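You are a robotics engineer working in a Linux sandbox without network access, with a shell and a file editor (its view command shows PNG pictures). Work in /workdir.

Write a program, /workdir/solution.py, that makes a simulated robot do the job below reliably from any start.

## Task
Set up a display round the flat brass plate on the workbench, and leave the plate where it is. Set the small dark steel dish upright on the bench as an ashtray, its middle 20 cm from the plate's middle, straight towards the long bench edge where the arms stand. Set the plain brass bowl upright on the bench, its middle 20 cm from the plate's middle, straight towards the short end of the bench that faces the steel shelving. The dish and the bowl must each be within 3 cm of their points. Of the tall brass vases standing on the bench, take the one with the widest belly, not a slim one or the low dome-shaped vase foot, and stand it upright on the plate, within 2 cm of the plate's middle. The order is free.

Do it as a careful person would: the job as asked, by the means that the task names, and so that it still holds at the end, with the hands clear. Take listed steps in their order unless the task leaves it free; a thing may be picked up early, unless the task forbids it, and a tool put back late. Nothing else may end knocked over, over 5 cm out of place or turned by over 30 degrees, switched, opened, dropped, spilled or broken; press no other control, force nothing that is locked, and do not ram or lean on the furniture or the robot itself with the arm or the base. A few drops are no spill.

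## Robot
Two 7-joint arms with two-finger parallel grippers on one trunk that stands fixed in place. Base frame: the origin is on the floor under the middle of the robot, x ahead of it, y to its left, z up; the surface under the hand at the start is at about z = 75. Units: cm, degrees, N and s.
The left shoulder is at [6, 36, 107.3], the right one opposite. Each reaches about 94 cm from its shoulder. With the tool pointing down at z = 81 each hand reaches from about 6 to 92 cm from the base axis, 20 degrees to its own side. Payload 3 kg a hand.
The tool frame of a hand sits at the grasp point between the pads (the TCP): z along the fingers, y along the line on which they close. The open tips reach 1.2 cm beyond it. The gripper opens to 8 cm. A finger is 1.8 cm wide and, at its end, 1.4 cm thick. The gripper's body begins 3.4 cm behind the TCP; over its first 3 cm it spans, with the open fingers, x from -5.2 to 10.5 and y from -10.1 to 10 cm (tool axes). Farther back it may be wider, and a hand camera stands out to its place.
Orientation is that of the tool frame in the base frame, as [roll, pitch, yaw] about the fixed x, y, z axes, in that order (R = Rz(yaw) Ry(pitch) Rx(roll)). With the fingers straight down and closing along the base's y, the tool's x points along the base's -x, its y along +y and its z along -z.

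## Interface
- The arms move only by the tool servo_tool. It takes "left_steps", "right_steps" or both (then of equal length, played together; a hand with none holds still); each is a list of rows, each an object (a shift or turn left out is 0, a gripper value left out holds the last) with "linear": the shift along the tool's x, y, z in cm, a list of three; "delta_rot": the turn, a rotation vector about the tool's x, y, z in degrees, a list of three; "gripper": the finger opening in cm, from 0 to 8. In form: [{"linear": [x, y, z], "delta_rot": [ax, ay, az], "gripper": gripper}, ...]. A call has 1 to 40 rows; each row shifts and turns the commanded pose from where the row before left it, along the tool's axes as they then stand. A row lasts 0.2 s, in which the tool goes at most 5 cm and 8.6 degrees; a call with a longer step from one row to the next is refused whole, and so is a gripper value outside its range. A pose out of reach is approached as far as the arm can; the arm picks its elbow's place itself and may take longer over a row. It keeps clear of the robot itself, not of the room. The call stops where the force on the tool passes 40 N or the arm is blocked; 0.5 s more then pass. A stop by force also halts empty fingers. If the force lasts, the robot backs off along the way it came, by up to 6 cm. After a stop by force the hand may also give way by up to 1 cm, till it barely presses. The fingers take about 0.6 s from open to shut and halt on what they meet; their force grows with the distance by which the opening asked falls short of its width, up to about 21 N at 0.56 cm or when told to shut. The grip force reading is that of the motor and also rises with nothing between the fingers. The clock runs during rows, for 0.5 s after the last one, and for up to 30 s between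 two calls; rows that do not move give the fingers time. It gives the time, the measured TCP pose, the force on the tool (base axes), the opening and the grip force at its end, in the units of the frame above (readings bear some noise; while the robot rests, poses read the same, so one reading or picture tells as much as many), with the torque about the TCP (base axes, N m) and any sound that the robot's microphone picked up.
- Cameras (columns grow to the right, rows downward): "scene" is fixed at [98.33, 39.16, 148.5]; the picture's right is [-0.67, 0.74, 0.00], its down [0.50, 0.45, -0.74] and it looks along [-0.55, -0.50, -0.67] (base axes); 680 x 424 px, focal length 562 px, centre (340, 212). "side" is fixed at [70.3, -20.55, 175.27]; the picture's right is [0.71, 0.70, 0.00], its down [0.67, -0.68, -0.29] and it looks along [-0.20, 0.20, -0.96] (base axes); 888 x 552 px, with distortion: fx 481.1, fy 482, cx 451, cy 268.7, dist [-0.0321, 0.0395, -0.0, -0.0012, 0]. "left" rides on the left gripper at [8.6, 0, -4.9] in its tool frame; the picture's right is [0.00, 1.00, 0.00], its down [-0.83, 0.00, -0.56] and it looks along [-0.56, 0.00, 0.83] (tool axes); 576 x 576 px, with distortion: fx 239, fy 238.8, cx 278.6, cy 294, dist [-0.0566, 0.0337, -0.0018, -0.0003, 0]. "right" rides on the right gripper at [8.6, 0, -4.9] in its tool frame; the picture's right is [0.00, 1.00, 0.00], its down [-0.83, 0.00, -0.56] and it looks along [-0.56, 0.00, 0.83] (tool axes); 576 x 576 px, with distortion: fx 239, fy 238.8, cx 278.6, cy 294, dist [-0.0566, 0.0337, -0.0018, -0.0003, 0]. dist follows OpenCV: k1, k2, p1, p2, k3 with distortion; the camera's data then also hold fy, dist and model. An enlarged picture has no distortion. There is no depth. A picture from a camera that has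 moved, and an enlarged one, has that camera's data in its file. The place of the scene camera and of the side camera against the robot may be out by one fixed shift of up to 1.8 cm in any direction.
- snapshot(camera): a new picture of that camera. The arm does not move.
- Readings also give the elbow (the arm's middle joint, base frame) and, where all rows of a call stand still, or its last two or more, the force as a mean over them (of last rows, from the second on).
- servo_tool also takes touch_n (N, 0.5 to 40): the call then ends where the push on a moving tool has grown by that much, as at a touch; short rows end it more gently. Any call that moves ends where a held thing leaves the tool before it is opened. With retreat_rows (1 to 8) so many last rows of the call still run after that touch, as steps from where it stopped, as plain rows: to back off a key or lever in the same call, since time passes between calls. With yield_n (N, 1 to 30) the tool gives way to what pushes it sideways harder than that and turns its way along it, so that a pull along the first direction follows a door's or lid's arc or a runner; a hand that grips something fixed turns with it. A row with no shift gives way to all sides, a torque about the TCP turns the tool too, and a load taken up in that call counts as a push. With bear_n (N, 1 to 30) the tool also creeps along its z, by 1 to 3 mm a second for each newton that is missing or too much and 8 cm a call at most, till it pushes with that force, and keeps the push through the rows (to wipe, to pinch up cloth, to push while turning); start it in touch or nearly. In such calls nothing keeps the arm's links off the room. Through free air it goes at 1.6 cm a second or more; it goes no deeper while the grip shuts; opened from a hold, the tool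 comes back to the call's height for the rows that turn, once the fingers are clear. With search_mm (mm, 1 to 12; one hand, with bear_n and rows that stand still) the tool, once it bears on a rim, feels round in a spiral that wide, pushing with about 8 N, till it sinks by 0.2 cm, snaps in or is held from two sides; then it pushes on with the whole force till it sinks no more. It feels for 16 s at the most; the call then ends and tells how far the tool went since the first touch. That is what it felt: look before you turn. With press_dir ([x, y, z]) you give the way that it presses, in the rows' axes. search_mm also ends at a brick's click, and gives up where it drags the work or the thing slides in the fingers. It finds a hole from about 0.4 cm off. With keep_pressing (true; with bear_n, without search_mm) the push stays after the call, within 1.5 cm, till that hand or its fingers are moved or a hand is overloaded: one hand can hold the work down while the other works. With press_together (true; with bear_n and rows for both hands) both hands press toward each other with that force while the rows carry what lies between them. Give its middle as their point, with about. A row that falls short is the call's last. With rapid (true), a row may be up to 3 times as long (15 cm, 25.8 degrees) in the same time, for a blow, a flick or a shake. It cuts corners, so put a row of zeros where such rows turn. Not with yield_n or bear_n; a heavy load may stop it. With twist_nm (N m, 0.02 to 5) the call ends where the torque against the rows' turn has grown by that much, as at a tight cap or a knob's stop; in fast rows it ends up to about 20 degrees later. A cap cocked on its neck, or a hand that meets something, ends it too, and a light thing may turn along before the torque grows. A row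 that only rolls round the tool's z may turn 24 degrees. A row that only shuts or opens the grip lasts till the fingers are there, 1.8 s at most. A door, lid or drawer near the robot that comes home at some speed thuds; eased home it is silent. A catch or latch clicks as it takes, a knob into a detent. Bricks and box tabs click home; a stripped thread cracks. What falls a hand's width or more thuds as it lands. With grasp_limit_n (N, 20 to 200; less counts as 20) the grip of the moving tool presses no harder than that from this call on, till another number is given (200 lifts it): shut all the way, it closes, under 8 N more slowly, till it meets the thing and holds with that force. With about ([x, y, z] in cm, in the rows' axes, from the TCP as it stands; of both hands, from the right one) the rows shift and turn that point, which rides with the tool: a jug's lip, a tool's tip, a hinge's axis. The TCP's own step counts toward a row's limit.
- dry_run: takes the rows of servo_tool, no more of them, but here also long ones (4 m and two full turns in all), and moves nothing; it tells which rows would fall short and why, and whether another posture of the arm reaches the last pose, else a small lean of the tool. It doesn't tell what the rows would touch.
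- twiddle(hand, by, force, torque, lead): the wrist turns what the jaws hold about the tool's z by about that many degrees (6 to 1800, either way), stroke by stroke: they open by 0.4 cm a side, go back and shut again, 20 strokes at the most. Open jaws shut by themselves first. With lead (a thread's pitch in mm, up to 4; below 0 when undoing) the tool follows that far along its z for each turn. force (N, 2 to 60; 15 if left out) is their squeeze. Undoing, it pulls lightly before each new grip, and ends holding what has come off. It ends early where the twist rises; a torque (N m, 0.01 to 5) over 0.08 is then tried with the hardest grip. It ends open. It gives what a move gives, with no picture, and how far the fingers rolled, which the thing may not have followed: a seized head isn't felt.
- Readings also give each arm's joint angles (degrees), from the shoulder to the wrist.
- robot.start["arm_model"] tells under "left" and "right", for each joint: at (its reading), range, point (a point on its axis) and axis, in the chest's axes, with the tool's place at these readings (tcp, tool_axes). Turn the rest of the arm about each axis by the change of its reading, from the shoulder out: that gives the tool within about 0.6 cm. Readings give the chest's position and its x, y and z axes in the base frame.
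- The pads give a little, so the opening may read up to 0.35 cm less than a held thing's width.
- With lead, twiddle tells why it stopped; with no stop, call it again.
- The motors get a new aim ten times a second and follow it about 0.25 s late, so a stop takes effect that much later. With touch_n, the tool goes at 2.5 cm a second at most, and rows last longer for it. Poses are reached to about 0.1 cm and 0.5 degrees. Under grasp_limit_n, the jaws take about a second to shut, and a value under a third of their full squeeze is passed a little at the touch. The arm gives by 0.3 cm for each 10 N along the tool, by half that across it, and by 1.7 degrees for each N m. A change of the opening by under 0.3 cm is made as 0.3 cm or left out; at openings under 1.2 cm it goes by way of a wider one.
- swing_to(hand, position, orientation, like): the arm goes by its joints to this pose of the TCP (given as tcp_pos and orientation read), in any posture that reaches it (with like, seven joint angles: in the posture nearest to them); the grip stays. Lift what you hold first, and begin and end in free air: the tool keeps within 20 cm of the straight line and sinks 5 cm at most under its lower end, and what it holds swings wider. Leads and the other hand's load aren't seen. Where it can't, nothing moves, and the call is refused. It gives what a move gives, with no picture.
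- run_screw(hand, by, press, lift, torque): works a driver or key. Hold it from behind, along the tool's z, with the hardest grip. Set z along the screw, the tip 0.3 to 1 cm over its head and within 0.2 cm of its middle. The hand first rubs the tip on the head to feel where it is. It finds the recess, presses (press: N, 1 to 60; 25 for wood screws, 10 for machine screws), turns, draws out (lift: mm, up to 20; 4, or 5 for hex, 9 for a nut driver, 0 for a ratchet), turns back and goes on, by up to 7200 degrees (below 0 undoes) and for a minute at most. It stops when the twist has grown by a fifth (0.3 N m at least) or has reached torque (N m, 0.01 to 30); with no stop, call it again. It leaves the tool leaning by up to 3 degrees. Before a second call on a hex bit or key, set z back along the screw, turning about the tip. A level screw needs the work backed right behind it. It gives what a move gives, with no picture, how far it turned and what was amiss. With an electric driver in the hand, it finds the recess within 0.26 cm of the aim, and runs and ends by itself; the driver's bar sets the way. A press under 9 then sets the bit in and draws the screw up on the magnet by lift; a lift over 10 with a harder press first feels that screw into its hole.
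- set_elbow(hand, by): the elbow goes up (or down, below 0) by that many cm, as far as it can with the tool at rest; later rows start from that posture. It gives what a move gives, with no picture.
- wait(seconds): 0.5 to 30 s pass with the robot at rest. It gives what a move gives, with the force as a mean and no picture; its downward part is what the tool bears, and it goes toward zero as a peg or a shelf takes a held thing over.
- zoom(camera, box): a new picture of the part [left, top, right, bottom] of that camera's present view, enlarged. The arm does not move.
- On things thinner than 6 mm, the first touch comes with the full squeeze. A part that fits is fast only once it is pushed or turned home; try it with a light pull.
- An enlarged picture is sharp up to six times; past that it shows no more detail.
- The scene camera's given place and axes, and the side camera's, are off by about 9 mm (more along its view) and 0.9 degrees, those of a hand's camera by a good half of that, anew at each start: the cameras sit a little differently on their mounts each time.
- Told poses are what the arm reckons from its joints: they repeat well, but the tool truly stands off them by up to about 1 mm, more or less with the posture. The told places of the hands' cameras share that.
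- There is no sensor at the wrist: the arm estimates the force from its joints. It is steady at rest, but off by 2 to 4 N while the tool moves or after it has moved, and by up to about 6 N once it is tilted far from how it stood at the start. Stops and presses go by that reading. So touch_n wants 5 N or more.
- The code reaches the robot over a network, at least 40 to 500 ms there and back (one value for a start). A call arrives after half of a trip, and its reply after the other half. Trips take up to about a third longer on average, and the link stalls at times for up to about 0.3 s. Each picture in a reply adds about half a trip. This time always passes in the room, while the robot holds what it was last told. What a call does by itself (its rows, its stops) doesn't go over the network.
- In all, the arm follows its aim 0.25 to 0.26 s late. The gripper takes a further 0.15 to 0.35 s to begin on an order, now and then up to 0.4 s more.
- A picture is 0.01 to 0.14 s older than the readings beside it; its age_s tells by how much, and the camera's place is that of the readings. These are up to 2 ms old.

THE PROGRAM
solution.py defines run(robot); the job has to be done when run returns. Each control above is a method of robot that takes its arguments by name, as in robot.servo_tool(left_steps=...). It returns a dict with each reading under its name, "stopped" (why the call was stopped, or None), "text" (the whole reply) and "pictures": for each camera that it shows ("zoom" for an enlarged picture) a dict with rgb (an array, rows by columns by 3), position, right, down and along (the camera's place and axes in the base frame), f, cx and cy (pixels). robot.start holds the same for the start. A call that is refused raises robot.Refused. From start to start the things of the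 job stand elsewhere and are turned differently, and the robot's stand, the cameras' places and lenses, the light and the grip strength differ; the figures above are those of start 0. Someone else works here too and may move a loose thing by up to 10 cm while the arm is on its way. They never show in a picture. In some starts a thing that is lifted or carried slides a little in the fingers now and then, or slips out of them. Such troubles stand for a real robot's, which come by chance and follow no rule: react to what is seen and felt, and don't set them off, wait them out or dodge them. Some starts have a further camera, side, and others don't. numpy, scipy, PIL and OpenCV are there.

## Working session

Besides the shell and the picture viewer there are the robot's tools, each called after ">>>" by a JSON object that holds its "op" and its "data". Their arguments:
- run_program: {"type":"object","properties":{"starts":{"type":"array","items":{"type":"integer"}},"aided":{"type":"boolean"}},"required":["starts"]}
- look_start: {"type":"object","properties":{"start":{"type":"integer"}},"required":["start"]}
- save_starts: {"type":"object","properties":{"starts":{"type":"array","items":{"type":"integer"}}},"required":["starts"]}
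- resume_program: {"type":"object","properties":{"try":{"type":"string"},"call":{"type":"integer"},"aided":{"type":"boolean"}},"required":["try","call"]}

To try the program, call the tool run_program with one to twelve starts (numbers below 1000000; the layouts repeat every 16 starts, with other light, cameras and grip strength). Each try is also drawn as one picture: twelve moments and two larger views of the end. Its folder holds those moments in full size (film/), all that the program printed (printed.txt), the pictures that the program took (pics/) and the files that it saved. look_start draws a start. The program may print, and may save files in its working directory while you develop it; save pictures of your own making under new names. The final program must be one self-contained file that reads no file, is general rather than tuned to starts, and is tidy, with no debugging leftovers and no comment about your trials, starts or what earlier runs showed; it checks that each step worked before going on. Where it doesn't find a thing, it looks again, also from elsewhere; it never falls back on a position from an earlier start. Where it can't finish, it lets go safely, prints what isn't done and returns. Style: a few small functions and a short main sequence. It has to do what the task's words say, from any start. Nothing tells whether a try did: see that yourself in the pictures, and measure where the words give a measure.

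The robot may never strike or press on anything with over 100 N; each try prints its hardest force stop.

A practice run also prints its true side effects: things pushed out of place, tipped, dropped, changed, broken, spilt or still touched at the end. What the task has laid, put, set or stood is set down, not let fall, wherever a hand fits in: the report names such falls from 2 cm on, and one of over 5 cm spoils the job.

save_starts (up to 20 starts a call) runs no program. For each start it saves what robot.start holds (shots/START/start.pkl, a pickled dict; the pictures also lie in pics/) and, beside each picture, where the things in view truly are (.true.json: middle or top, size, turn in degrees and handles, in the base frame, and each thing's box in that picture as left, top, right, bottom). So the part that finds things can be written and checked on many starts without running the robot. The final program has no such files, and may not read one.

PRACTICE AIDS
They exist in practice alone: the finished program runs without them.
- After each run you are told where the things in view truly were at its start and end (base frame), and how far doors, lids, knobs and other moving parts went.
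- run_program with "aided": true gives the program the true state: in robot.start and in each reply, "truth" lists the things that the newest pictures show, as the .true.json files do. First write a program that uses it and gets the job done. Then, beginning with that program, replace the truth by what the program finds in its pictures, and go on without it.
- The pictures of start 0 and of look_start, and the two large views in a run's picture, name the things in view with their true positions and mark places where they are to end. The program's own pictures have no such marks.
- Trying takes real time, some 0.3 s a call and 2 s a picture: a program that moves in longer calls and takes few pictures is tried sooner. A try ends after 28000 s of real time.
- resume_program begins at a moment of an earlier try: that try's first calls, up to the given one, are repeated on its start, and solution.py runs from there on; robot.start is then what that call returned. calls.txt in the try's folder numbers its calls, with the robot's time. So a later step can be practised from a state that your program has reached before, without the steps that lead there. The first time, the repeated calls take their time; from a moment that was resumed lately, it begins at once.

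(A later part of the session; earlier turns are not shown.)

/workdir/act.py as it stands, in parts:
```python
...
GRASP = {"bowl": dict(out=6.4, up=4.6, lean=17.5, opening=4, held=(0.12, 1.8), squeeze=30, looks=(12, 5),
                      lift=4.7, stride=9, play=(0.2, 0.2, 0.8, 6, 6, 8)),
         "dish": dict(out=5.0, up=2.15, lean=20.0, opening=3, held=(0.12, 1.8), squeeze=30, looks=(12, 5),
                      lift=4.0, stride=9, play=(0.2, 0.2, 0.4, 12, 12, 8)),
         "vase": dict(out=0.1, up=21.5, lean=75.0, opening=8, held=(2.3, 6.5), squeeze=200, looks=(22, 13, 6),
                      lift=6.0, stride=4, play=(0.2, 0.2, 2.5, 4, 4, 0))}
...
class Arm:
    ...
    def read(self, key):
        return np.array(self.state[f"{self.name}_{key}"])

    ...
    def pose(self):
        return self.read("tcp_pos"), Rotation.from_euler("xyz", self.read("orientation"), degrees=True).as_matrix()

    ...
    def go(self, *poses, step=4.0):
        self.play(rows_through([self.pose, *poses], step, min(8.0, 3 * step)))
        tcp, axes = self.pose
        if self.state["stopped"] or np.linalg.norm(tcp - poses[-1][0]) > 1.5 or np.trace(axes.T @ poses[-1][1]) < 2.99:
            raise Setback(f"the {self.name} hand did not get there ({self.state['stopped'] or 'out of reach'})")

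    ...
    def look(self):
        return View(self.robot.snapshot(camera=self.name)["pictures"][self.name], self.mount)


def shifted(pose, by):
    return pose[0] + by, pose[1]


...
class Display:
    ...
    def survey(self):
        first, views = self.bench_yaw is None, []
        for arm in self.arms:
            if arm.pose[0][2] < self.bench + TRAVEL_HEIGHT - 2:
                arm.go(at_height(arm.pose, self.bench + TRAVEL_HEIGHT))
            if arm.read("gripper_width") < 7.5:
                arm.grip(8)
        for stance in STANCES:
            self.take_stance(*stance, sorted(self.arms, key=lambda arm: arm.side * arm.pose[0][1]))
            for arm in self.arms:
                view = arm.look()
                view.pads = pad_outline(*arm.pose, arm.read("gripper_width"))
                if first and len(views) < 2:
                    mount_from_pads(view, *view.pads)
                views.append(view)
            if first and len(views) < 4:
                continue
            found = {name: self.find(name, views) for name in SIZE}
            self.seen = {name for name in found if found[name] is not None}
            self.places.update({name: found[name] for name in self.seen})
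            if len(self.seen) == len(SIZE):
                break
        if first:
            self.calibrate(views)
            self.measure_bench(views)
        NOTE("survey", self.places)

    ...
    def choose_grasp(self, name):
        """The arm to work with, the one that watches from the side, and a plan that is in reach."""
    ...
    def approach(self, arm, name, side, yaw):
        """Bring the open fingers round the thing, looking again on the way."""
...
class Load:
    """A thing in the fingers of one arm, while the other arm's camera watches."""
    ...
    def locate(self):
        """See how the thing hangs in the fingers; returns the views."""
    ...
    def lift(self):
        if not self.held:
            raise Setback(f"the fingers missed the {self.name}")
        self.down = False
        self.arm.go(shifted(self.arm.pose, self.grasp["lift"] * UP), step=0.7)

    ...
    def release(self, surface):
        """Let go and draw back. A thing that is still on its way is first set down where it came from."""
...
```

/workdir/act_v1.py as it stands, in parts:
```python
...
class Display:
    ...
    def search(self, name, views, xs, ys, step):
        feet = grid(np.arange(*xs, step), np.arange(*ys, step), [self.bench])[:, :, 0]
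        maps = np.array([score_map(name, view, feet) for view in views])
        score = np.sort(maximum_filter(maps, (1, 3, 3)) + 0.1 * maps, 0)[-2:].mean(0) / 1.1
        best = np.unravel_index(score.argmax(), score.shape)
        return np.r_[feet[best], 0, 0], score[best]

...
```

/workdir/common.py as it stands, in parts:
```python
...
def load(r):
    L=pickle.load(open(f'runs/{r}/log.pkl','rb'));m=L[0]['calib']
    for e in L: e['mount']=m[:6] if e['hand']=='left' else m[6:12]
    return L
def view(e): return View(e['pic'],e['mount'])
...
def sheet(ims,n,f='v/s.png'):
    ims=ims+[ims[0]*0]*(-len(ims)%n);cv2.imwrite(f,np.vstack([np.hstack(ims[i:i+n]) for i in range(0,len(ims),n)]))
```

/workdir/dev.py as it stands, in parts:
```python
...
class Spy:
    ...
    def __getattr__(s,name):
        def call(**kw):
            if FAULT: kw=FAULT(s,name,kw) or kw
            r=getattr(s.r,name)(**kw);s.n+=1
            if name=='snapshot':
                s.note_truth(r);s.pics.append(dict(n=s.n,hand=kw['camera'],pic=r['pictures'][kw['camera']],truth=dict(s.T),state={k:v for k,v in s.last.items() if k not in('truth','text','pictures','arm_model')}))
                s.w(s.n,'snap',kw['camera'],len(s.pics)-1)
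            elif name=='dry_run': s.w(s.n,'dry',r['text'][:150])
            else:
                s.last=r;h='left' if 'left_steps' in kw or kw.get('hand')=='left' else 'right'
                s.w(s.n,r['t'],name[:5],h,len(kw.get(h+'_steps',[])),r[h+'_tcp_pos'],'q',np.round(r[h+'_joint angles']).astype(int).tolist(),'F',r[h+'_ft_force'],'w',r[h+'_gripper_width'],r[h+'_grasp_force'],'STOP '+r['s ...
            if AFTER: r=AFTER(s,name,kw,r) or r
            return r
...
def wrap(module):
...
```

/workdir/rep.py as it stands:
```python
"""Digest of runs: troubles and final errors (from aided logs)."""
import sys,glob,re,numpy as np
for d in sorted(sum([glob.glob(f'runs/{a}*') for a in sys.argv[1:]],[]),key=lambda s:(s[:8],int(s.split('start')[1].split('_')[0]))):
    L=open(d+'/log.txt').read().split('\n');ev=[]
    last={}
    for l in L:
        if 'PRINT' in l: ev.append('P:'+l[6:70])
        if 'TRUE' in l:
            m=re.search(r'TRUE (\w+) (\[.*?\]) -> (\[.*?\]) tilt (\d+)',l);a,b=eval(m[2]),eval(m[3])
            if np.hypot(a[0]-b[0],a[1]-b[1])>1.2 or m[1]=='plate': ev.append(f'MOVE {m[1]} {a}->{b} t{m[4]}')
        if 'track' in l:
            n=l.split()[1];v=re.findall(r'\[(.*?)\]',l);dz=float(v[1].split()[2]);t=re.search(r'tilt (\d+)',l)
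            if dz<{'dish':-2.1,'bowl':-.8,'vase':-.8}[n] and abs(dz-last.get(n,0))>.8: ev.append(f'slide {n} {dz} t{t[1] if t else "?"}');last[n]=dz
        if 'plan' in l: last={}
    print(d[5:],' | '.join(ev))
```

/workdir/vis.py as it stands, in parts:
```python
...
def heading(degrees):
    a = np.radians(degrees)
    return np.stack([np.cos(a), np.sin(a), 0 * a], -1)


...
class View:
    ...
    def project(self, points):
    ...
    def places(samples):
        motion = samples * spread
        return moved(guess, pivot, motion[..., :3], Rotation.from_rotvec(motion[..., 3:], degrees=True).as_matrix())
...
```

View /workdir/v/s.png

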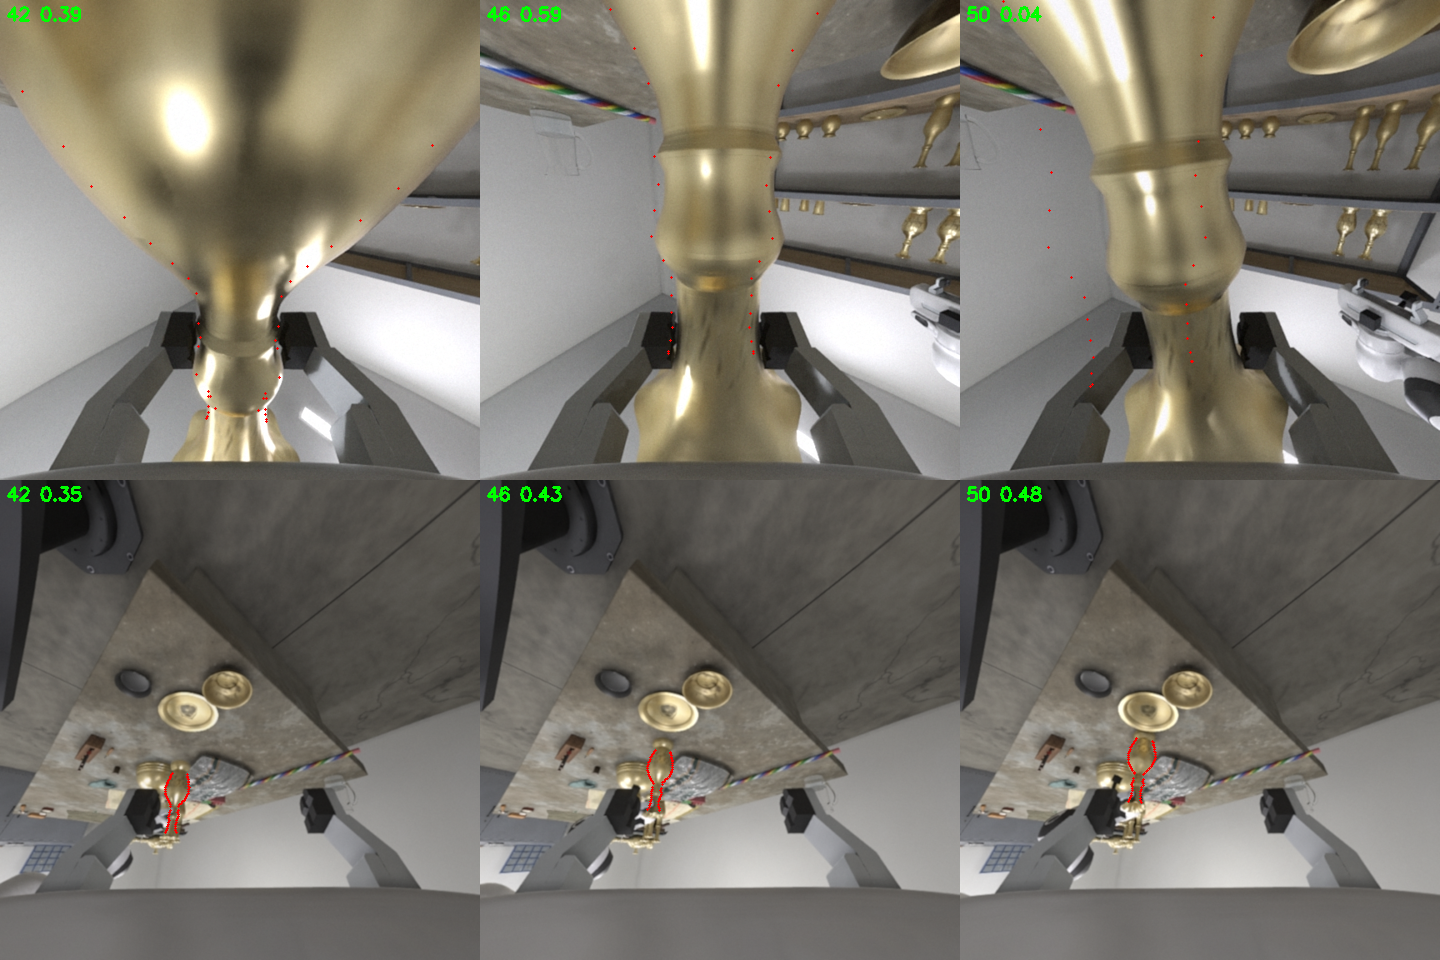

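```bash
cd /workdir && grep -l "    R grip" runs/*/log.txt; for f in $(grep -l "    R grip" runs/*/log.txt); do echo == $f; grep "    R " $f | cut -c1-170 | awk 'NR<=1||NR%3==0'; done | head -90; python3 rep.py 008 009 010 012 | grep -o -E "^[0-9]+_start[0-9]+|slide vase [-0-9.]+ t[0-9?]+" | tr '\n' ' '
```

```text
runs/008_start12/log.txt
runs/008_start13/log.txt
runs/008_start14/log.txt
== runs/008_start12/log.txt
    R grip t 48.6 w 3.33 F [-3.8  0.3 -1. ] M [ 0.05 -0.17  0.02] rel [ 0.04  0.13 -4.77] tilt 0 z 0.05
    R lift2 t 51.0 w 3.81 F [-1.6 -2.5 -6.2] M [ 0.08 -0.1   0.03] rel [ 0.11  0.16 -6.83] tilt 0 z 0.05
    R lift5 t 56.0 w 3.8 F [-1.4  0.5 -8.5] M [ 0.04  0.18 -0.18] rel [ 0.26 -0.17 -7.39] tilt 3 z 2.35
    R carry1 t 60.2 w 3.8 F [-0.8 -0.2 -9.2] M [0.1  0.02 0.17] rel [ 0.31 -0.14 -7.47] tilt 3 z 4.45
    R carry4 t 65.3 w 3.8 F [-0.6 -1.8 -9.4] M [-0.01  0.09  0.14] rel [ 0.34 -0.21 -7.47] tilt 3 z 4.45
    R carry7 t 70.5 w 3.8 F [-0.4 -1.9 -7.6] M [-0.13  0.11  0.23] rel [ 0.22 -0.22 -7.47] tilt 3 z 4.35
    R rest t 75.6 w 3.8 F [-0.7 -1.3 -8. ] M [-0.08  0.2   0.1 ] rel [ 0.31 -0.15 -7.47] tilt 3 z 4.35
    R end t 84.3 w 7.96 F [-1.1  1.1 -0.8] M [0.07 0.01 0.02] rel [  8.96  10.04 -11.76] tilt 0 z 0.35
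== runs/008_start13/log.txt
    R grip t 36.0 w 3.18 F [ 1.  -2.4  1. ] M [-0.08  0.15  0.05] rel [ 0.23  0.26 -4.75] tilt 0 z 0.05
    R lift2 t 38.4 w 3.18 F [-0.9 -1.6 -9. ] M [ 0.    0.06 -0.17] rel [ 0.16  0.27 -4.81] tilt 0 z 2.05
    R lift5 t 42.1 w 3.18 F [-0.3 -0.5 -8.2] M [-0.08  0.09 -0.07] rel [ 0.17  0.31 -4.77] tilt 0 z 5.05
    R carry1 t 46.0 w 3.18 F [-0.7 -1.2 -8.7] M [-0.03  0.03  0.09] rel [ 0.11  0.27 -4.82] tilt 0 z 6.95
    R carry4 t 50.2 w 3.18 F [-1.4 -2.6 -8.6] M [-0.02  0.07  0.04] rel [ 0.13  0.21 -4.81] tilt 1 z 6.95
    R carry7 t 54.5 w 3.18 F [-0.1 -2.5 -9.5] M [ 0.02  0.09 -0.01] rel [ 0.17  0.21 -4.88] tilt 0 z 6.95
    R rest t 59.5 w 3.18 F [-0.6 -2.7 -8.9] M [-0.04  0.04  0.01] rel [ 0.15  0.21 -4.84] tilt 1 z 6.95
    R end t 69.8 w 7.99 F [0.4 0.2 0.2] M [-0.06  0.05 -0.02] rel [ 6.83 11.69 -8.61] tilt 0 z 0.35
== runs/008_start14/log.txt
    R grip t 52.8 w 3.32 F [-9.1 -0.8 -0.4] M [ 0.11 -0.38 -0.52] rel [ 0.04  0.21 -4.77] tilt 0 z 0.05
    R lift2 t 55.3 w 3.81 F [ -5.9  -0.3 -10.3] M [ 0.2  -0.24 -0.58] rel [ 0.09  0.29 -6.16] tilt 0 z 0.35
    R lift5 t 58.6 w 3.81 F [ -6.6  -0.1 -10.7] M [ 0.16 -0.35 -0.53] rel [ 0.18  0.26 -6.16] tilt 0 z 3.65
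    R carry1 t 62.2 w 3.81 F [-6.2 -0.4 -9.4] M [ 0.15 -0.21 -0.46] rel [ 0.16  0.26 -6.16] tilt 0 z 5.65
    R carry4 t 66.3 w 3.72 F [-5.5  0.  -9.4] M [ 0.2  -0.13 -0.43] rel [ 0.29  0.38 -6.03] tilt 1 z 5.75
    R carry7 t 70.2 w 3.72 F [-5.7 -2.1 -9.7] M [ 0.16 -0.22 -0.34] rel [ 0.28  0.35 -5.98] tilt 0 z 5.75
    R rest t 74.9 w 3.72 F [-5.4 -2.3 -9.5] M [ 0.22 -0.16 -0.29] rel [ 0.2   0.38 -5.96] tilt 0 z 5.85
    R end t 84.6 w 7.97 F [-6.3 -0.1 -1.3] M [ 0.27 -0.24 -0.49] rel [ 9.   10.75 -9.67] tilt 0 z 0.35
008_start12 008_start13 008_start14 009_start11 009_start12 009_start13 009_start14 slide vase -3.23 t1 009_start16 009_start17 009_start18 slide vase -4.5 t2 009_start19 010_start20 slide vase -1.82 t0 010_start21 010_start22 010_start23 010_start24 slide vase -4.02 t1 010_start25 010_start26 010_start27 010_start28 010_start29 010_start30 slide vase -2.86 t3 010_start31 012_start2 012_start7 012_start12 012_start13 slide vase -1.97 t1 
```

```bash
cd /workdir && python3 - <<'E'
from common import *
L=load('015_start918273')
i0=[i for i,e in enumerate(L) if e.get('track',[0])[0]=='vase'][0]
ims=[]
for e in (L[i0-6],L[i0-4],L[i0-3],L[i0-2]):
    t=e['truth']['vase'];v=view(e);c=np.r_[t['centre'][:2],75]
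    P=[v.project(c+heading(np.arange(0,360,10))*r+z*UP) for r,z in((4,31.3),(3,30.3),(1.9,27))]
    cc=P[0].mean(0);crop=240;x0,y0=np.clip(cc-crop/2,0,576-crop).astype(int);s=2
    im=cv2.resize(e['pic']['rgb'][y0:y0+crop,x0:x0+crop,::-1].copy(),None,fx=s,fy=s,interpolation=cv2.INTER_CUBIC)
    for Q,col in zip(P,[(0,0,255),(0,255,0),(255,0,0)]):
        for q in Q: cv2.circle(im,tuple(np.round((q-[x0,y0])*s).astype(int).tolist()),1,col,-1)
    ims.append(im)
sheet(ims,4);print(t)
E
```

```text
{'name': 'wide brass vase', 'centre': [80.8, -27.3, 90.6], 'size': [10.0, 9.5, 31.3], 'yaw': 2.0, 'tilt': 0, 'foot_top_z': [75.0, 106.3]}
```

View /workdir/v/s.png

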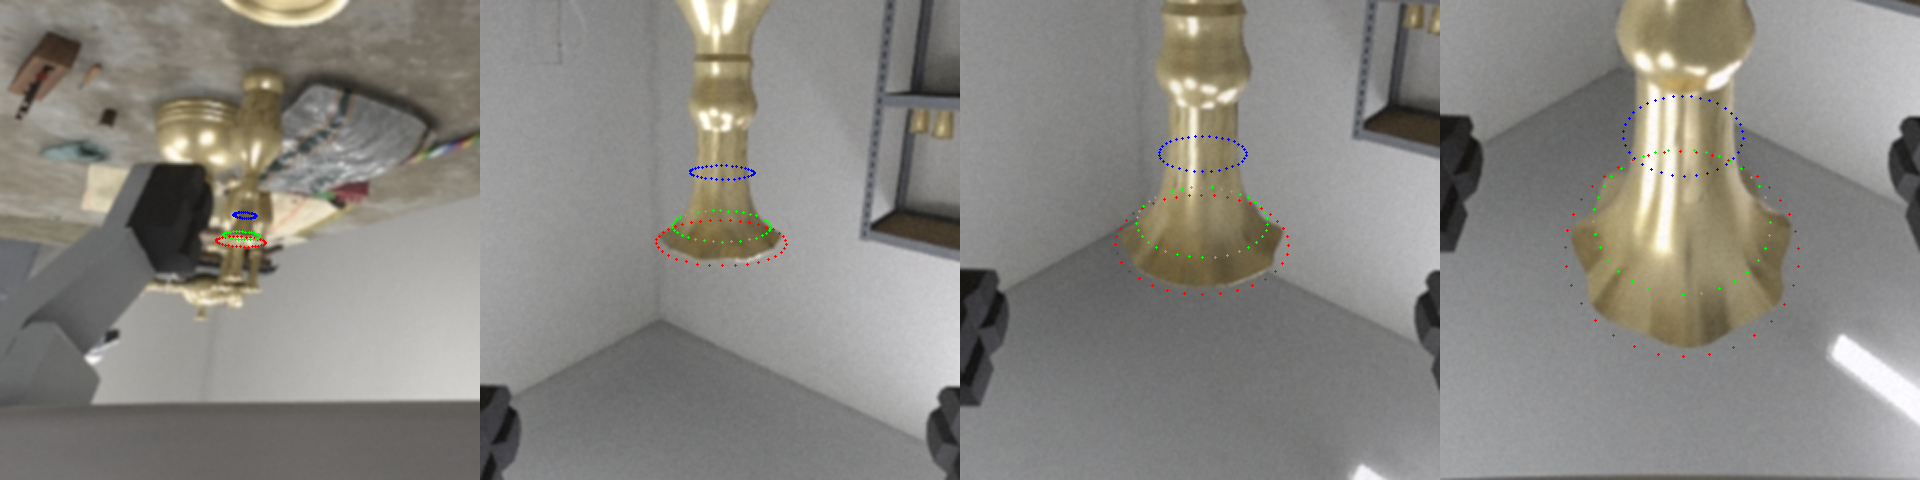

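View /workdir/runs/014_start918273/film/07_151s.png

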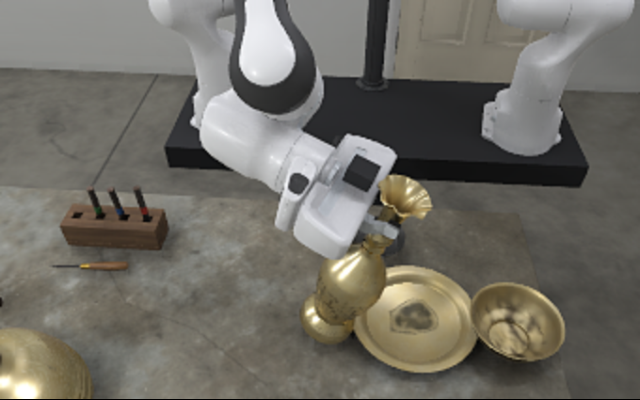

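```bash
cd /workdir && cat > solution.py <<'E'
import sys; sys.path.insert(0,'/workdir')
import dev, act
from act import *
def short(robot):
    d=Display(robot)
    for H,ln in ((27.2,80),(27.2,75),(27.8,80),(26.5,80),(27.2,85),(28.3,80)):
        GRASP['vase'].update(up=H,lean=ln)
        try:
            d.survey()
            arm,watcher,side,yaw,gy=d.choose_grasp('vase')
            def rep(tag):
                arm.look(); T=robot.T['vase']
                NOTE('R',H,ln,tag,'w',arm.read('gripper_width'),'F',arm.read('ft_force'),'c',T['centre'],'rel',np.array(T['centre'])-arm.pose[0],'tilt',T['tilt'])
            rep('before')
            d.approach(arm,'vase',side,yaw); rep('round')
            load=Load('vase',d.places['vase'],arm,watcher); rep('grip')
            try:
                load.lift(); rep('lift'); load.locate()
                p=arm.pose; arm.go(shifted(p,np.array([-3,4,0])),step=1.5); rep('carry'); arm.go(p,step=1.5); rep('back')
            finally: load.release(d.bench); rep('end')
        except Setback as e: NOTE('R setback',e)
act.run=short
run = dev.wrap(act)
E
```

```text
(no output)
```

>>> {"op": "run_program", "data": {"starts": [918273,18], "aided": true}}

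```text
start 918273: the program ran to its end; ended at 253 s after 206 calls; force stops 0; side effects: done tipped; done was dropped, not set down; picture: runs/016_start918273/film.png
truly, at the start (base frame, cm): dark steel dish middle [41.1, -4.8, 76.1], turned 162.0 degrees; workbench left end top [52.0, -7.0, 75.0], turned -90.0 degrees; plain brass bowl middle [46.9, -27.4, 78.0], turned -171.0 degrees; wide brass vase middle [80.8, -27.3, 90.6], turned 2.0 degrees; plain brass plate middle [64.4, 1.2, 76.0], turned -90.0 degrees; red-banded punch middle [46.1, -42.7, 81.9], turned 45.0 degrees; blue-banded punch middle [46.5, -47.1, 81.9], turned 88.0 degrees; green-banded punch middle [46.5, -51.3, 81.9], turned 143.0 degrees; wooden punch block middle [46.5, -49.0, 77.7], turned -90.0 degrees; wooden-handled scriber middle [54.6, -51.8, 75.6], turned -87.0 degrees
truly, at the end (base frame, cm): dark steel dish middle [41.1, -4.8, 76.1], turned 162.0 degrees; workbench left end top [52.0, -7.0, 75.0], turned -90.0 degrees; plain brass bowl middle [46.9, -27.4, 78.0], turned -171.0 degrees; wide brass vase middle [89.5, -6.4, 79.8], turned -30.0 degrees; plain brass plate middle [64.4, 1.2, 76.0], turned -90.0 degrees; large brass vase foot middle [82.4, -52.8, 84.8], turned -70.0 degrees; blue-banded punch middle [46.5, -47.1, 81.9], turned 88.0 degrees; red-banded punch middle [46.1, -42.7, 81.9], turned 45.0 degrees; green-banded punch middle [46.5, -51.3, 81.9], turned 143.0 degrees; wooden-handled scriber middle [54.6, -51.8, 75.6], turned -87.0 degrees; wooden punch block middle [46.5, -49.0, 77.7], turned -90.0 degrees; brown felt dauber middle [64.0, -65.0, 77.1], turned -90.0 degrees

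start 18: the program ran to its end; ended at 275 s after 230 calls; force stops 0; side effects: none; picture: runs/016_start18/film.png
truly, at the start (base frame, cm): dark steel dish middle [41.0, -13.0, 76.1], turned -90.0 degrees; workbench left end top [52.0, -2.0, 75.0], turned -90.0 degrees; plain brass bowl middle [52.0, -24.0, 78.0], turned -90.0 degrees; wide brass vase middle [72.1, -15.5, 90.6], turned -15.0 degrees; plain brass plate middle [63.0, 7.0, 76.0], turned -90.0 degrees; red-banded punch middle [46.1, -37.7, 81.9], turned 45.0 degrees; blue-banded punch middle [46.5, -42.1, 81.9], turned 88.0 degrees; green-banded punch middle [46.5, -46.3, 81.9], turned 143.0 degrees; wooden-handled scriber middle [54.6, -46.8, 75.6], turned -87.0 degrees; large brass vase foot middle [82.4, -47.8, 84.8], turned -70.0 degrees; wooden punch block middle [46.5, -44.0, 77.7], turned -90.0 degrees
truly, at the end (base frame, cm): dark steel dish middle [41.0, -13.0, 76.1], turned -90.0 degrees; workbench left end top [52.0, -2.0, 75.0], turned -90.0 degrees; plain brass bowl middle [52.0, -24.0, 78.0], turned -90.0 degrees; wide brass vase middle [71.8, -16.8, 90.6], turned -12.0 degrees; plain brass plate middle [63.0, 7.0, 76.0], turned -90.0 degrees; red-banded punch middle [46.1, -37.7, 81.9], turned 45.0 degrees; blue-banded punch middle [46.5, -42.1, 81.9], turned 88.0 degrees; green-banded punch middle [46.5, -46.3, 81.9], turned 143.0 degrees; wooden-handled scriber middle [54.6, -46.8, 75.6], turned -87.0 degrees; large brass vase foot middle [82.4, -47.8, 84.8], turned -70.0 degrees; wooden punch block middle [46.5, -44.0, 77.7], turned -90.0 degrees; brown felt dauber middle [64.0, -60.0, 77.1], turned -90.0 degrees
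```

```bash
cd /workdir && for f in runs/016*/log.txt; do echo $f; grep -E "    R |track|STOP" $f | grep -v "was asked"| cut -c1-150; done
```

```text
runs/016_start18/log.txt
    R 27.2 80 before w 8.0 F [ 1.   0.1 -0.2] c [72.1, -15.5, 90.6] rel [ 14.18  12.57 -30.34] tilt 0
    R 27.2 80 round w 8.0 F [ 4.3 -0.7 -0.6] c [72.1, -15.5, 90.6] rel [ -0.02   0.05 -11.66] tilt 0
    R 27.2 80 grip w 3.32 F [ 3.6 -1.  -3.4] c [72.2, -15.5, 90.7] rel [  0.07   0.02 -11.51] tilt 0
    R 27.2 80 lift w 3.32 F [  4.2   0.9 -11.4] c [72.2, -15.6, 96.8] rel [ -0.03  -0.03 -11.55] tilt 0
    track vase [ 72.17 -15.61  81.22  -0.14   0.28] 0.54 [-0.01 -0.12  0.09 -0.18  0.2 ] ERR [0.05 0.03 0.07] tilt 0
    R 27.2 80 carry w 3.32 F [ 5.1 -0.5 -9.5] c [69.1, -11.7, 96.8] rel [ -0.06  -0.07 -11.54] tilt 1
    R 27.2 80 back w 3.32 F [ 4.7  0.  -8.9] c [72.2, -15.7, 96.9] rel [ -0.03  -0.13 -11.48] tilt 1
    R 27.2 80 end w 7.97 F [ 5.3  0.4 -0.5] c [72.2, -15.8, 90.6] rel [  6.83  11.58 -13.96] tilt 0
    R 27.2 75 before w 7.97 F [2.  0.5 0.8] c [72.2, -15.8, 90.6] rel [ 26.21   6.27 -30.41] tilt 0
    R 27.2 75 round w 7.97 F [ 3.6  0.1 -0.7] c [72.2, -15.8, 90.6] rel [ -0.11  -0.11 -11.59] tilt 0
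    R 27.2 75 grip w 3.35 F [ 2.9  0.6 -0.7] c [72.2, -15.8, 90.6] rel [ -0.08  -0.1  -11.6 ] tilt 0
    R 27.2 75 lift w 3.35 F [  4.8   0.6 -10.9] c [72.3, -15.8, 96.6] rel [ -0.08  -0.11 -11.55] tilt 0
    track vase [ 72.27 -15.69  81.04   0.18   0.37] 0.54 [-0.11 -0.07  0.09  0.18  0.38] ERR [0.07 0.06 0.09] tilt 0
    R 27.2 75 carry w 3.35 F [ 5.2  0.3 -7.8] c [69.3, -11.8, 96.6] rel [ -0.06  -0.07 -11.58] tilt 0
    R 27.2 75 back w 3.35 F [ 2.6 -1.2 -9.8] c [72.3, -15.7, 96.6] rel [ -0.04  -0.06 -11.53] tilt 0
    R 27.2 75 end w 8.0 F [ 4.8  1.7 -3.2] c [72.4, -15.6, 90.6] rel [  6.8   11.68 -15.2 ] tilt 0
    R 27.8 80 before w 8.0 F [ 1.3 -0.2 -0.5] c [72.4, -15.6, 90.6] rel [ 26.46   6.48 -30.43] tilt 0
    R 27.8 80 round w 8.0 F [ 4.2 -0.6 -1.5] c [72.4, -15.6, 90.6] rel [  0.03   0.   -12.26] tilt 0
    R 27.8 80 grip w 3.69 F [ 4.3 -0.5 -1.5] c [72.4, -15.6, 90.6] rel [  0.03   0.01 -12.27] tilt 0
    R 27.8 80 lift w 3.69 F [  4.2  -0.2 -11.5] c [72.4, -15.6, 96.7] rel [  0.05   0.03 -12.18] tilt 0
    track vase [ 72.53 -15.44  81.02   0.34  -0.26] 0.49 [-0.04 -0.    0.01  0.07  0.09] ERR [ 0.06  0.07 -0.03] tilt 0
    R 27.8 80 carry w 3.69 F [ 5.4 -0.1 -9.2] c [69.5, -11.6, 96.7] rel [  0.08  -0.01 -12.21] tilt 0
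    R 27.8 80 back w 3.69 F [ 5.2 -0.2 -9.1] c [72.4, -15.6, 96.6] rel [  0.09  -0.01 -12.29] tilt 0
    R 27.8 80 end w 8.0 F [ 5.3  2.8 -0.9] c [72.4, -15.8, 90.6] rel [  7.03  11.83 -14.68] tilt 0
    R 26.5 80 before w 8.0 F [2.  0.3 0.1] c [72.4, -15.8, 90.6] rel [ 26.42   6.2  -30.38] tilt 0
    R 26.5 80 round w 8.0 F [4.3 1.5 0. ] c [72.4, -15.8, 90.6] rel [  0.09   0.1  -10.97] tilt 0
    R 26.5 80 grip w 3.13 F [ 3.3  2.4 -0.4] c [72.4, -15.8, 90.6] rel [  0.1    0.12 -10.96] tilt 0
    R 26.5 80 lift w 3.94 F [ 5.4  1.6 -9.7] c [72.2, -16.2, 94.9] rel [ -0.15  -0.43 -12.71] tilt 2
    track vase [ 71.87 -16.78  79.23  -2.17   1.24] 0.46 [-0.7  -1.18 -1.84 -2.19  1.43] ERR [ 0.01  0.01 -0.04] tilt 2
    R 26.5 80 carry w 3.94 F [ 5.5 -0.1 -9.5] c [69.3, -12.2, 94.9] rel [ -0.09  -0.4  -12.65] tilt 2
    R 26.5 80 back w 3.94 F [ 4.2  1.4 -9. ] c [72.1, -16.2, 94.9] rel [ -0.23  -0.34 -12.65] tilt 2
    R 26.5 80 end w 8.0 F [ 5.8  0.4 -0.7] c [72.0, -16.6, 90.6] rel [  6.53  11.05 -15.16] tilt 0
    R 27.2 85 before w 8.0 F [ 0.7  1.1 -0.5] c [72.0, -16.6, 90.6] rel [ 25.99   5.4  -30.42] tilt 0
    R 27.2 85 round w 8.0 F [ 3.8 -0.4  1.1] c [72.0, -16.6, 90.6] rel [  0.03  -0.09 -11.62] tilt 0
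    R 27.2 85 grip w 3.35 F [ 5.  -0.9  0.7] c [72.0, -16.6, 90.7] rel [  0.02  -0.1  -11.54] tilt 0
    R 27.2 85 lift w 3.35 F [ 6.4  0.4 -9.8] c [71.9, -16.6, 96.6] rel [ -0.03  -0.04 -11.6 ] tilt 0
    track vase [ 71.85 -16.72  80.98  -0.18   0.33] 0.51 [-0.12 -0.18  0.01 -0.2   0.31] ERR [-0.06 -0.07  0.03] tilt 0
    R 27.2 85 carry w 3.35 F [ 5.6  0.4 -9.9] c [69.0, -12.6, 96.6] rel [  0.06  -0.07 -11.63] tilt 0
    R 27.2 85 back w 3.35 F [ 5.5  1.6 -8.7] c [71.8, -16.7, 96.6] rel [ -0.02  -0.1  -11.67] tilt 0
    R 27.2 85 end w 7.97 F [ 5.3  1.4 -0.7] c [71.9, -16.7, 90.6] rel [  7.    12.04 -12.88] tilt 0
    R 28.3 80 before w 7.97 F [ 1.9 -0.2  0.3] c [71.9, -16.7, 90.6] rel [ 25.87   5.29 -30.49] tilt 0
    R 28.3 80 round w 7.97 F [ 3.   0.6 -0.4] c [71.9, -16.7, 90.7] rel [  0.    -0.16 -12.57] tilt 0
    R 28.3 80 grip w 3.91 F [ 4.2  1.  -0.2] c [71.9, -16.7, 90.6] rel [ -0.01  -0.11 -12.71] tilt 0
    R 28.3 80 lift w 3.91 F [  4.8   1.2 -11.5] c [71.9, -16.6, 96.6] rel [ -0.05  -0.09 -12.73] tilt 0
    track vase [ 71.81 -16.58  80.95   0.03   0.35] 0.44 [-0.15 -0.12 -0.07  0.18  0.2 ] ERR [0.01 0.01 0.  ] tilt 0
    R 28.3 80 carry w 3.91 F [  4.8   1.8 -10.1] c [68.9, -12.6, 96.7] rel [ -0.05  -0.1  -12.68] tilt 0
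    R 28.3 80 back w 3.91 F [ 3.7  1.6 -7.9] c [71.9, -16.7, 96.6] rel [ -0.04  -0.21 -12.67] tilt 1
    R 28.3 80 end w 7.94 F [ 3.4  0.2 -1.5] c [71.8, -16.8, 90.6] rel [  6.76  11.56 -15.15] tilt 0
runs/016_start918273/log.txt
    R 27.2 80 before w 8.01 F [-1.4  0.   0.5] c [80.8, -27.3, 90.6] rel [ 22.71   0.65 -30.48] tilt 0
    R 27.2 80 round w 8.01 F [ 1.3  0.1 -0.4] c [80.8, -27.3, 90.6] rel [  0.06   0.   -11.79] tilt 0
    R 27.2 80 grip w 3.57 F [ 1.8 -0.4 -0.5] c [80.8, -27.3, 90.6] rel [  0.06   0.03 -11.78] tilt 0
    R 27.2 80 lift w 3.57 F [  0.7  -0.1 -10. ] c [80.8, -27.3, 96.6] rel [  0.03   0.04 -11.78] tilt 0
    track vase [ 80.64 -27.15  81.17   0.61   0.3 ] 0.42 [-0.18  0.18  0.06  0.7   0.26] ERR [-0.08 -0.02  0.22] tilt 0
    R 27.2 80 carry w 3.57 F [ 1.6 -0.8 -8.5] c [77.8, -23.3, 96.7] rel [  0.08   0.04 -11.72] tilt 0
    R 27.2 80 back w 3.57 F [ 0.7 -0.4 -9.2] c [80.9, -27.3, 96.6] rel [  0.07   0.07 -11.77] tilt 0
    R 27.2 80 end w 7.98 F [ 0.9 -0.3 -1.1] c [81.2, -27.2, 90.6] rel [  9.29  10.64 -14.13] tilt 0
    R 27.2 75 before w 7.98 F [-0.4  0.5 -0.2] c [81.2, -27.2, 90.6] rel [ 35.25  -5.17 -30.6 ] tilt 0
    R 27.2 75 round w 7.98 F [ 0.3 -0.9 -0.6] c [81.2, -27.2, 90.6] rel [  0.03   0.07 -11.64] tilt 0
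    R 27.2 75 grip w 3.42 F [ 0.2 -1.6 -0.6] c [81.3, -27.2, 90.6] rel [  0.15   0.13 -11.6 ] tilt 0
    R 27.2 75 lift w 3.42 F [ 0.9 -0.3 -9.7] c [81.3, -27.3, 96.7] rel [  0.13   0.07 -11.54] tilt 0
    track vase [ 81.25 -27.3   81.32   0.12  -0.03] 0.44 [ 0.   -0.02  0.15  0.22 -0.06] ERR [-0.05 -0.04  0.27] tilt 0
    R 27.2 75 carry w 3.39 F [ 0.5 -0.5 -9.4] c [78.3, -23.2, 96.7] rel [  0.17   0.18 -11.49] tilt 0
    R 27.2 75 back w 3.36 F [ 1.  -0.7 -8.8] c [81.5, -27.3, 96.8] rel [  0.3    0.05 -11.56] tilt 1
    R 27.2 75 end w 7.98 F [ 1.8  0.7 -0.9] c [81.6, -27.5, 90.6] rel [  9.23  10.19 -15.25] tilt 0
    R 27.8 80 before w 7.98 F [-0.9  0.7  0. ] c [81.6, -27.5, 90.6] rel [ 35.67  -5.51 -30.4 ] tilt 0
    R 27.8 80 round w 7.98 F [ 0.7 -0.9  0.1] c [81.6, -27.5, 90.6] rel [  0.05  -0.02 -12.32] tilt 0
    R 27.8 80 grip w 3.69 F [ 1.  -0.7 -2.7] c [81.6, -27.5, 90.6] rel [  0.05   0.01 -12.24] tilt 0
    R 27.8 80 lift w 3.96 F [  1.   -0.7 -10.4] c [81.4, -27.7, 96.3] rel [ -0.18  -0.22 -12.69] tilt 2
    track vase [ 81.02 -28.04  80.85  -1.06   0.91] 0.37 [-0.7  -0.52 -0.42 -0.8   1.07] ERR [-0.03 -0.06  0.19] tilt 2
    R 27.8 80 carry w 5.91 F [  0.6   0.2 -10.3] c [78.4, -22.5, 95.2] rel [ -0.13   0.99 -13.77] tilt 8
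113 126.9 servo right 4 [78.69, -23.71, 109.14] q [44, 29, -50, 106, 120, 66, -122] F [0.5, 0.5, -0.9] w 0.0 12.2 STOP stopped in row 1 (right hand): 
    R 27.8 80 end w 8.01 F [ 1.7 -0.1 -0.7] c [89.5, -6.4, 79.8] rel [ 19.63  27.8  -31.63] tilt 89
    R setback the right hand did not get there (stopped in row 1 (right hand): the held thing left the tool; the commanded pose is now the measured on
    R 26.5 80 before w 8.01 F [-1.8  0.2 -0.3] c [89.5, -6.4, 79.8] rel [ 29.41  11.67 -41.32] tilt 89
    R setback something has been shifted
    R 27.2 85 before w 8.01 F [-1.   0.7  0.4] c [89.5, -6.4, 79.8] rel [ 29.52  11.61 -41.31] tilt 89
    R setback something has been shifted
    R 28.3 80 before w 8.01 F [-0.8  0.2 -1. ] c [89.5, -6.4, 79.8] rel [ 29.44  11.7  -41.32] tilt 89
    R setback something has been shifted
```

```bash
cd /workdir && awk '/plan dish/{f=1} f' runs/015_start577215/log.txt | grep -v -E "snap|miss" | cut -c1-200 | head -24; echo; grep -h -B1 -A8 "plan vase" runs/0{09,10,12}*/log.txt | head -0; python3 - <<'E'
import glob,re,numpy as np
# force at the grip and while borne, for the vase
out=[]
for f in sorted(glob.glob('runs/0*/log.txt')):
    if f[5:8] not in('009','010','012','015'): continue
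    on=False;base=None;F=[]
    for l in open(f):
        if 'plan ' in l: on='plan vase' in l;base=None
        m=re.search(r' servo \w+ (\d+) \[(.*?)\].* F \[(.*?)\] w ([\d.]+) ([\d.]+)',l)
        if on and m and float(m[5])>10 and 'STOP' not in l:
            z=float(m[2].split(',')[2]);fz=float(m[3].split(',')[2])
            if base is None: base=fz;z0=z
            elif z>z0+4: F.append(fz-base)
    if F: out.append((f[5:-8],round(min(F),1),round(max(F),1)))
print(out)
E
```

```text
    plan dish 0.8 right 1 20 0
62 dry right hand would fall short: row 1, 2 (row 1: the arm would meet the other arm; short by 2.3 cm and 1.0 degrees; another posture of the arm reaches th
    plan dish 1.16 right 1 10 0
63 dry right hand would fall short: row 1, 2 (row 1: the arm would meet the other arm; short by 2.3 cm and 1.0 degrees; another posture of the arm reaches th
    plan dish 1.2 right 1 30 0
64 dry right hand would fall short: row 1, 2 (row 1: the arm would meet the other arm; short by 1.4 cm and 1.0 degrees; another posture of the arm reaches th
    plan dish 1.6 right 1 40 30
65 dry every row is in reach
66 73.8 servo right 11 [34.79, 19.44, 119.01] q [32, 26, 50, 74, -35, 101, 38] F [-0.1, 0.2, -0.4] w 8.0 0.2 
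67 75.2 servo right 1 [34.76, 19.45, 118.91] q [32, 26, 50, 74, -35, 101, 38] F [0.1, 1.1, -0.1] w 2.99 0.1 
70 78.5 servo right 8 [34.87, 19.57, 88.49] q [16, 57, 67, 97, -67, 84, 62] F [0.2, 1.5, 0.0] w 2.99 0.3 
    find dish 1 [40.96 12.48 75.06  0.   -0.  ] 0.86 ERR [ 0.06 -0.02]
72 80.1 servo right 4 [36.62, 17.61, 81.89] q [15, 61, 62, 100, -72, 79, 63] F [0.5, 1.5, -0.4] w 2.99 0.0 
    find dish 1 [40.97 12.49 75.07  0.   -0.01] 0.87 ERR [ 0.07 -0.01]
74 82.9 servo right 5 [37.77, 16.34, 77.29] q [15, 64, 58, 100, -75, 75, 64] F [0.8, 1.3, 0.2] w 2.99 0.1 
75 84.1 servo right 1 [37.78, 16.32, 77.4] q [15, 64, 58, 100, -75, 75, 64] F [-0.8, -0.8, 3.6] w 0.48 24.9 
76 85.8 servo right 6 [37.79, 16.35, 81.29] q [13, 60, 61, 101, -73, 77, 62] F [0.5, 1.3, -2.1] w 0.28 25.6 
    track dish [40.53 13.88 77.61  9.28  8.77] 0.45 [-0.45  1.33 -1.3   8.96  8.38] ERR [-0.3   0.8  -0.32] tilt 14
    via [[40.96  9.45]
 [40.92  6.32]] [np.float64(8.9), np.float64(3.4), np.float64(25.1)]
79 89.0 servo right 8 [37.63, 7.02, 81.42] q [-1, 54, 65, 117, -71, 74, 72] F [0.6, 1.4, -1.7] w 0.28 24.6 
    track dish [39.5   3.68 78.17  7.06  6.37] 0.57 [-0.58  0.99 -0.89  6.95  5.96] ERR [-0.58  0.55  0.16] tilt 14
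82 90.6 servo right 2 [38.24, 6.08, 81.42] q [-3, 53, 65, 118, -71, 73, 72] F [0.6, 1.6, -1.5] w 0.28 24.9 
83 93.8 servo right 12 [38.15, 6.24, 77.35] q [1, 57, 60, 116, -75, 72, 74] F [-0.5, 1.1, 3.4] w 0.46 24.9 STOP stopped in row 12 (right hand): the force on the tool changed by as much as was asked; t

[('009_start11', -8.8, -6.3), ('009_start12', -9.1, -7.4), ('009_start13', -10.2, -8.6), ('009_start14', -10.2, -7.3), ('009_start16', -9.4, -7.2), ('009_start17', -10.3, -9.1), ('009_start18', -12.0, -9.1), ('009_start19', -9.6, -5.4), ('010_start20', -8.8, -6.6), ('010_start21', -10.0, -8.3), ('010_start22', -9.3, -6.9), ('010_start23', -10.8, -7.9), ('010_start24', -9.7, -7.1), ('010_start25', -10.5, -6.4), ('010_start26', -11.4, -9.0), ('010_start27', -10.7, -8.4), ('010_start28', -10.1, -7.9), ('010_start29', -9.1, -7.8), ('010_start30', -10.2, -8.4), ('010_start31', -11.1, -8.8), ('012_start12', -9.5, -7.5), ('012_start13', -9.9, -7.6), ('012_start2', -10.0, -7.4), ('012_start7', -11.0, -7.4), ('015_start577215', -10.5, -8.6), ('015_start918273', -9.5, 3.4)]
```

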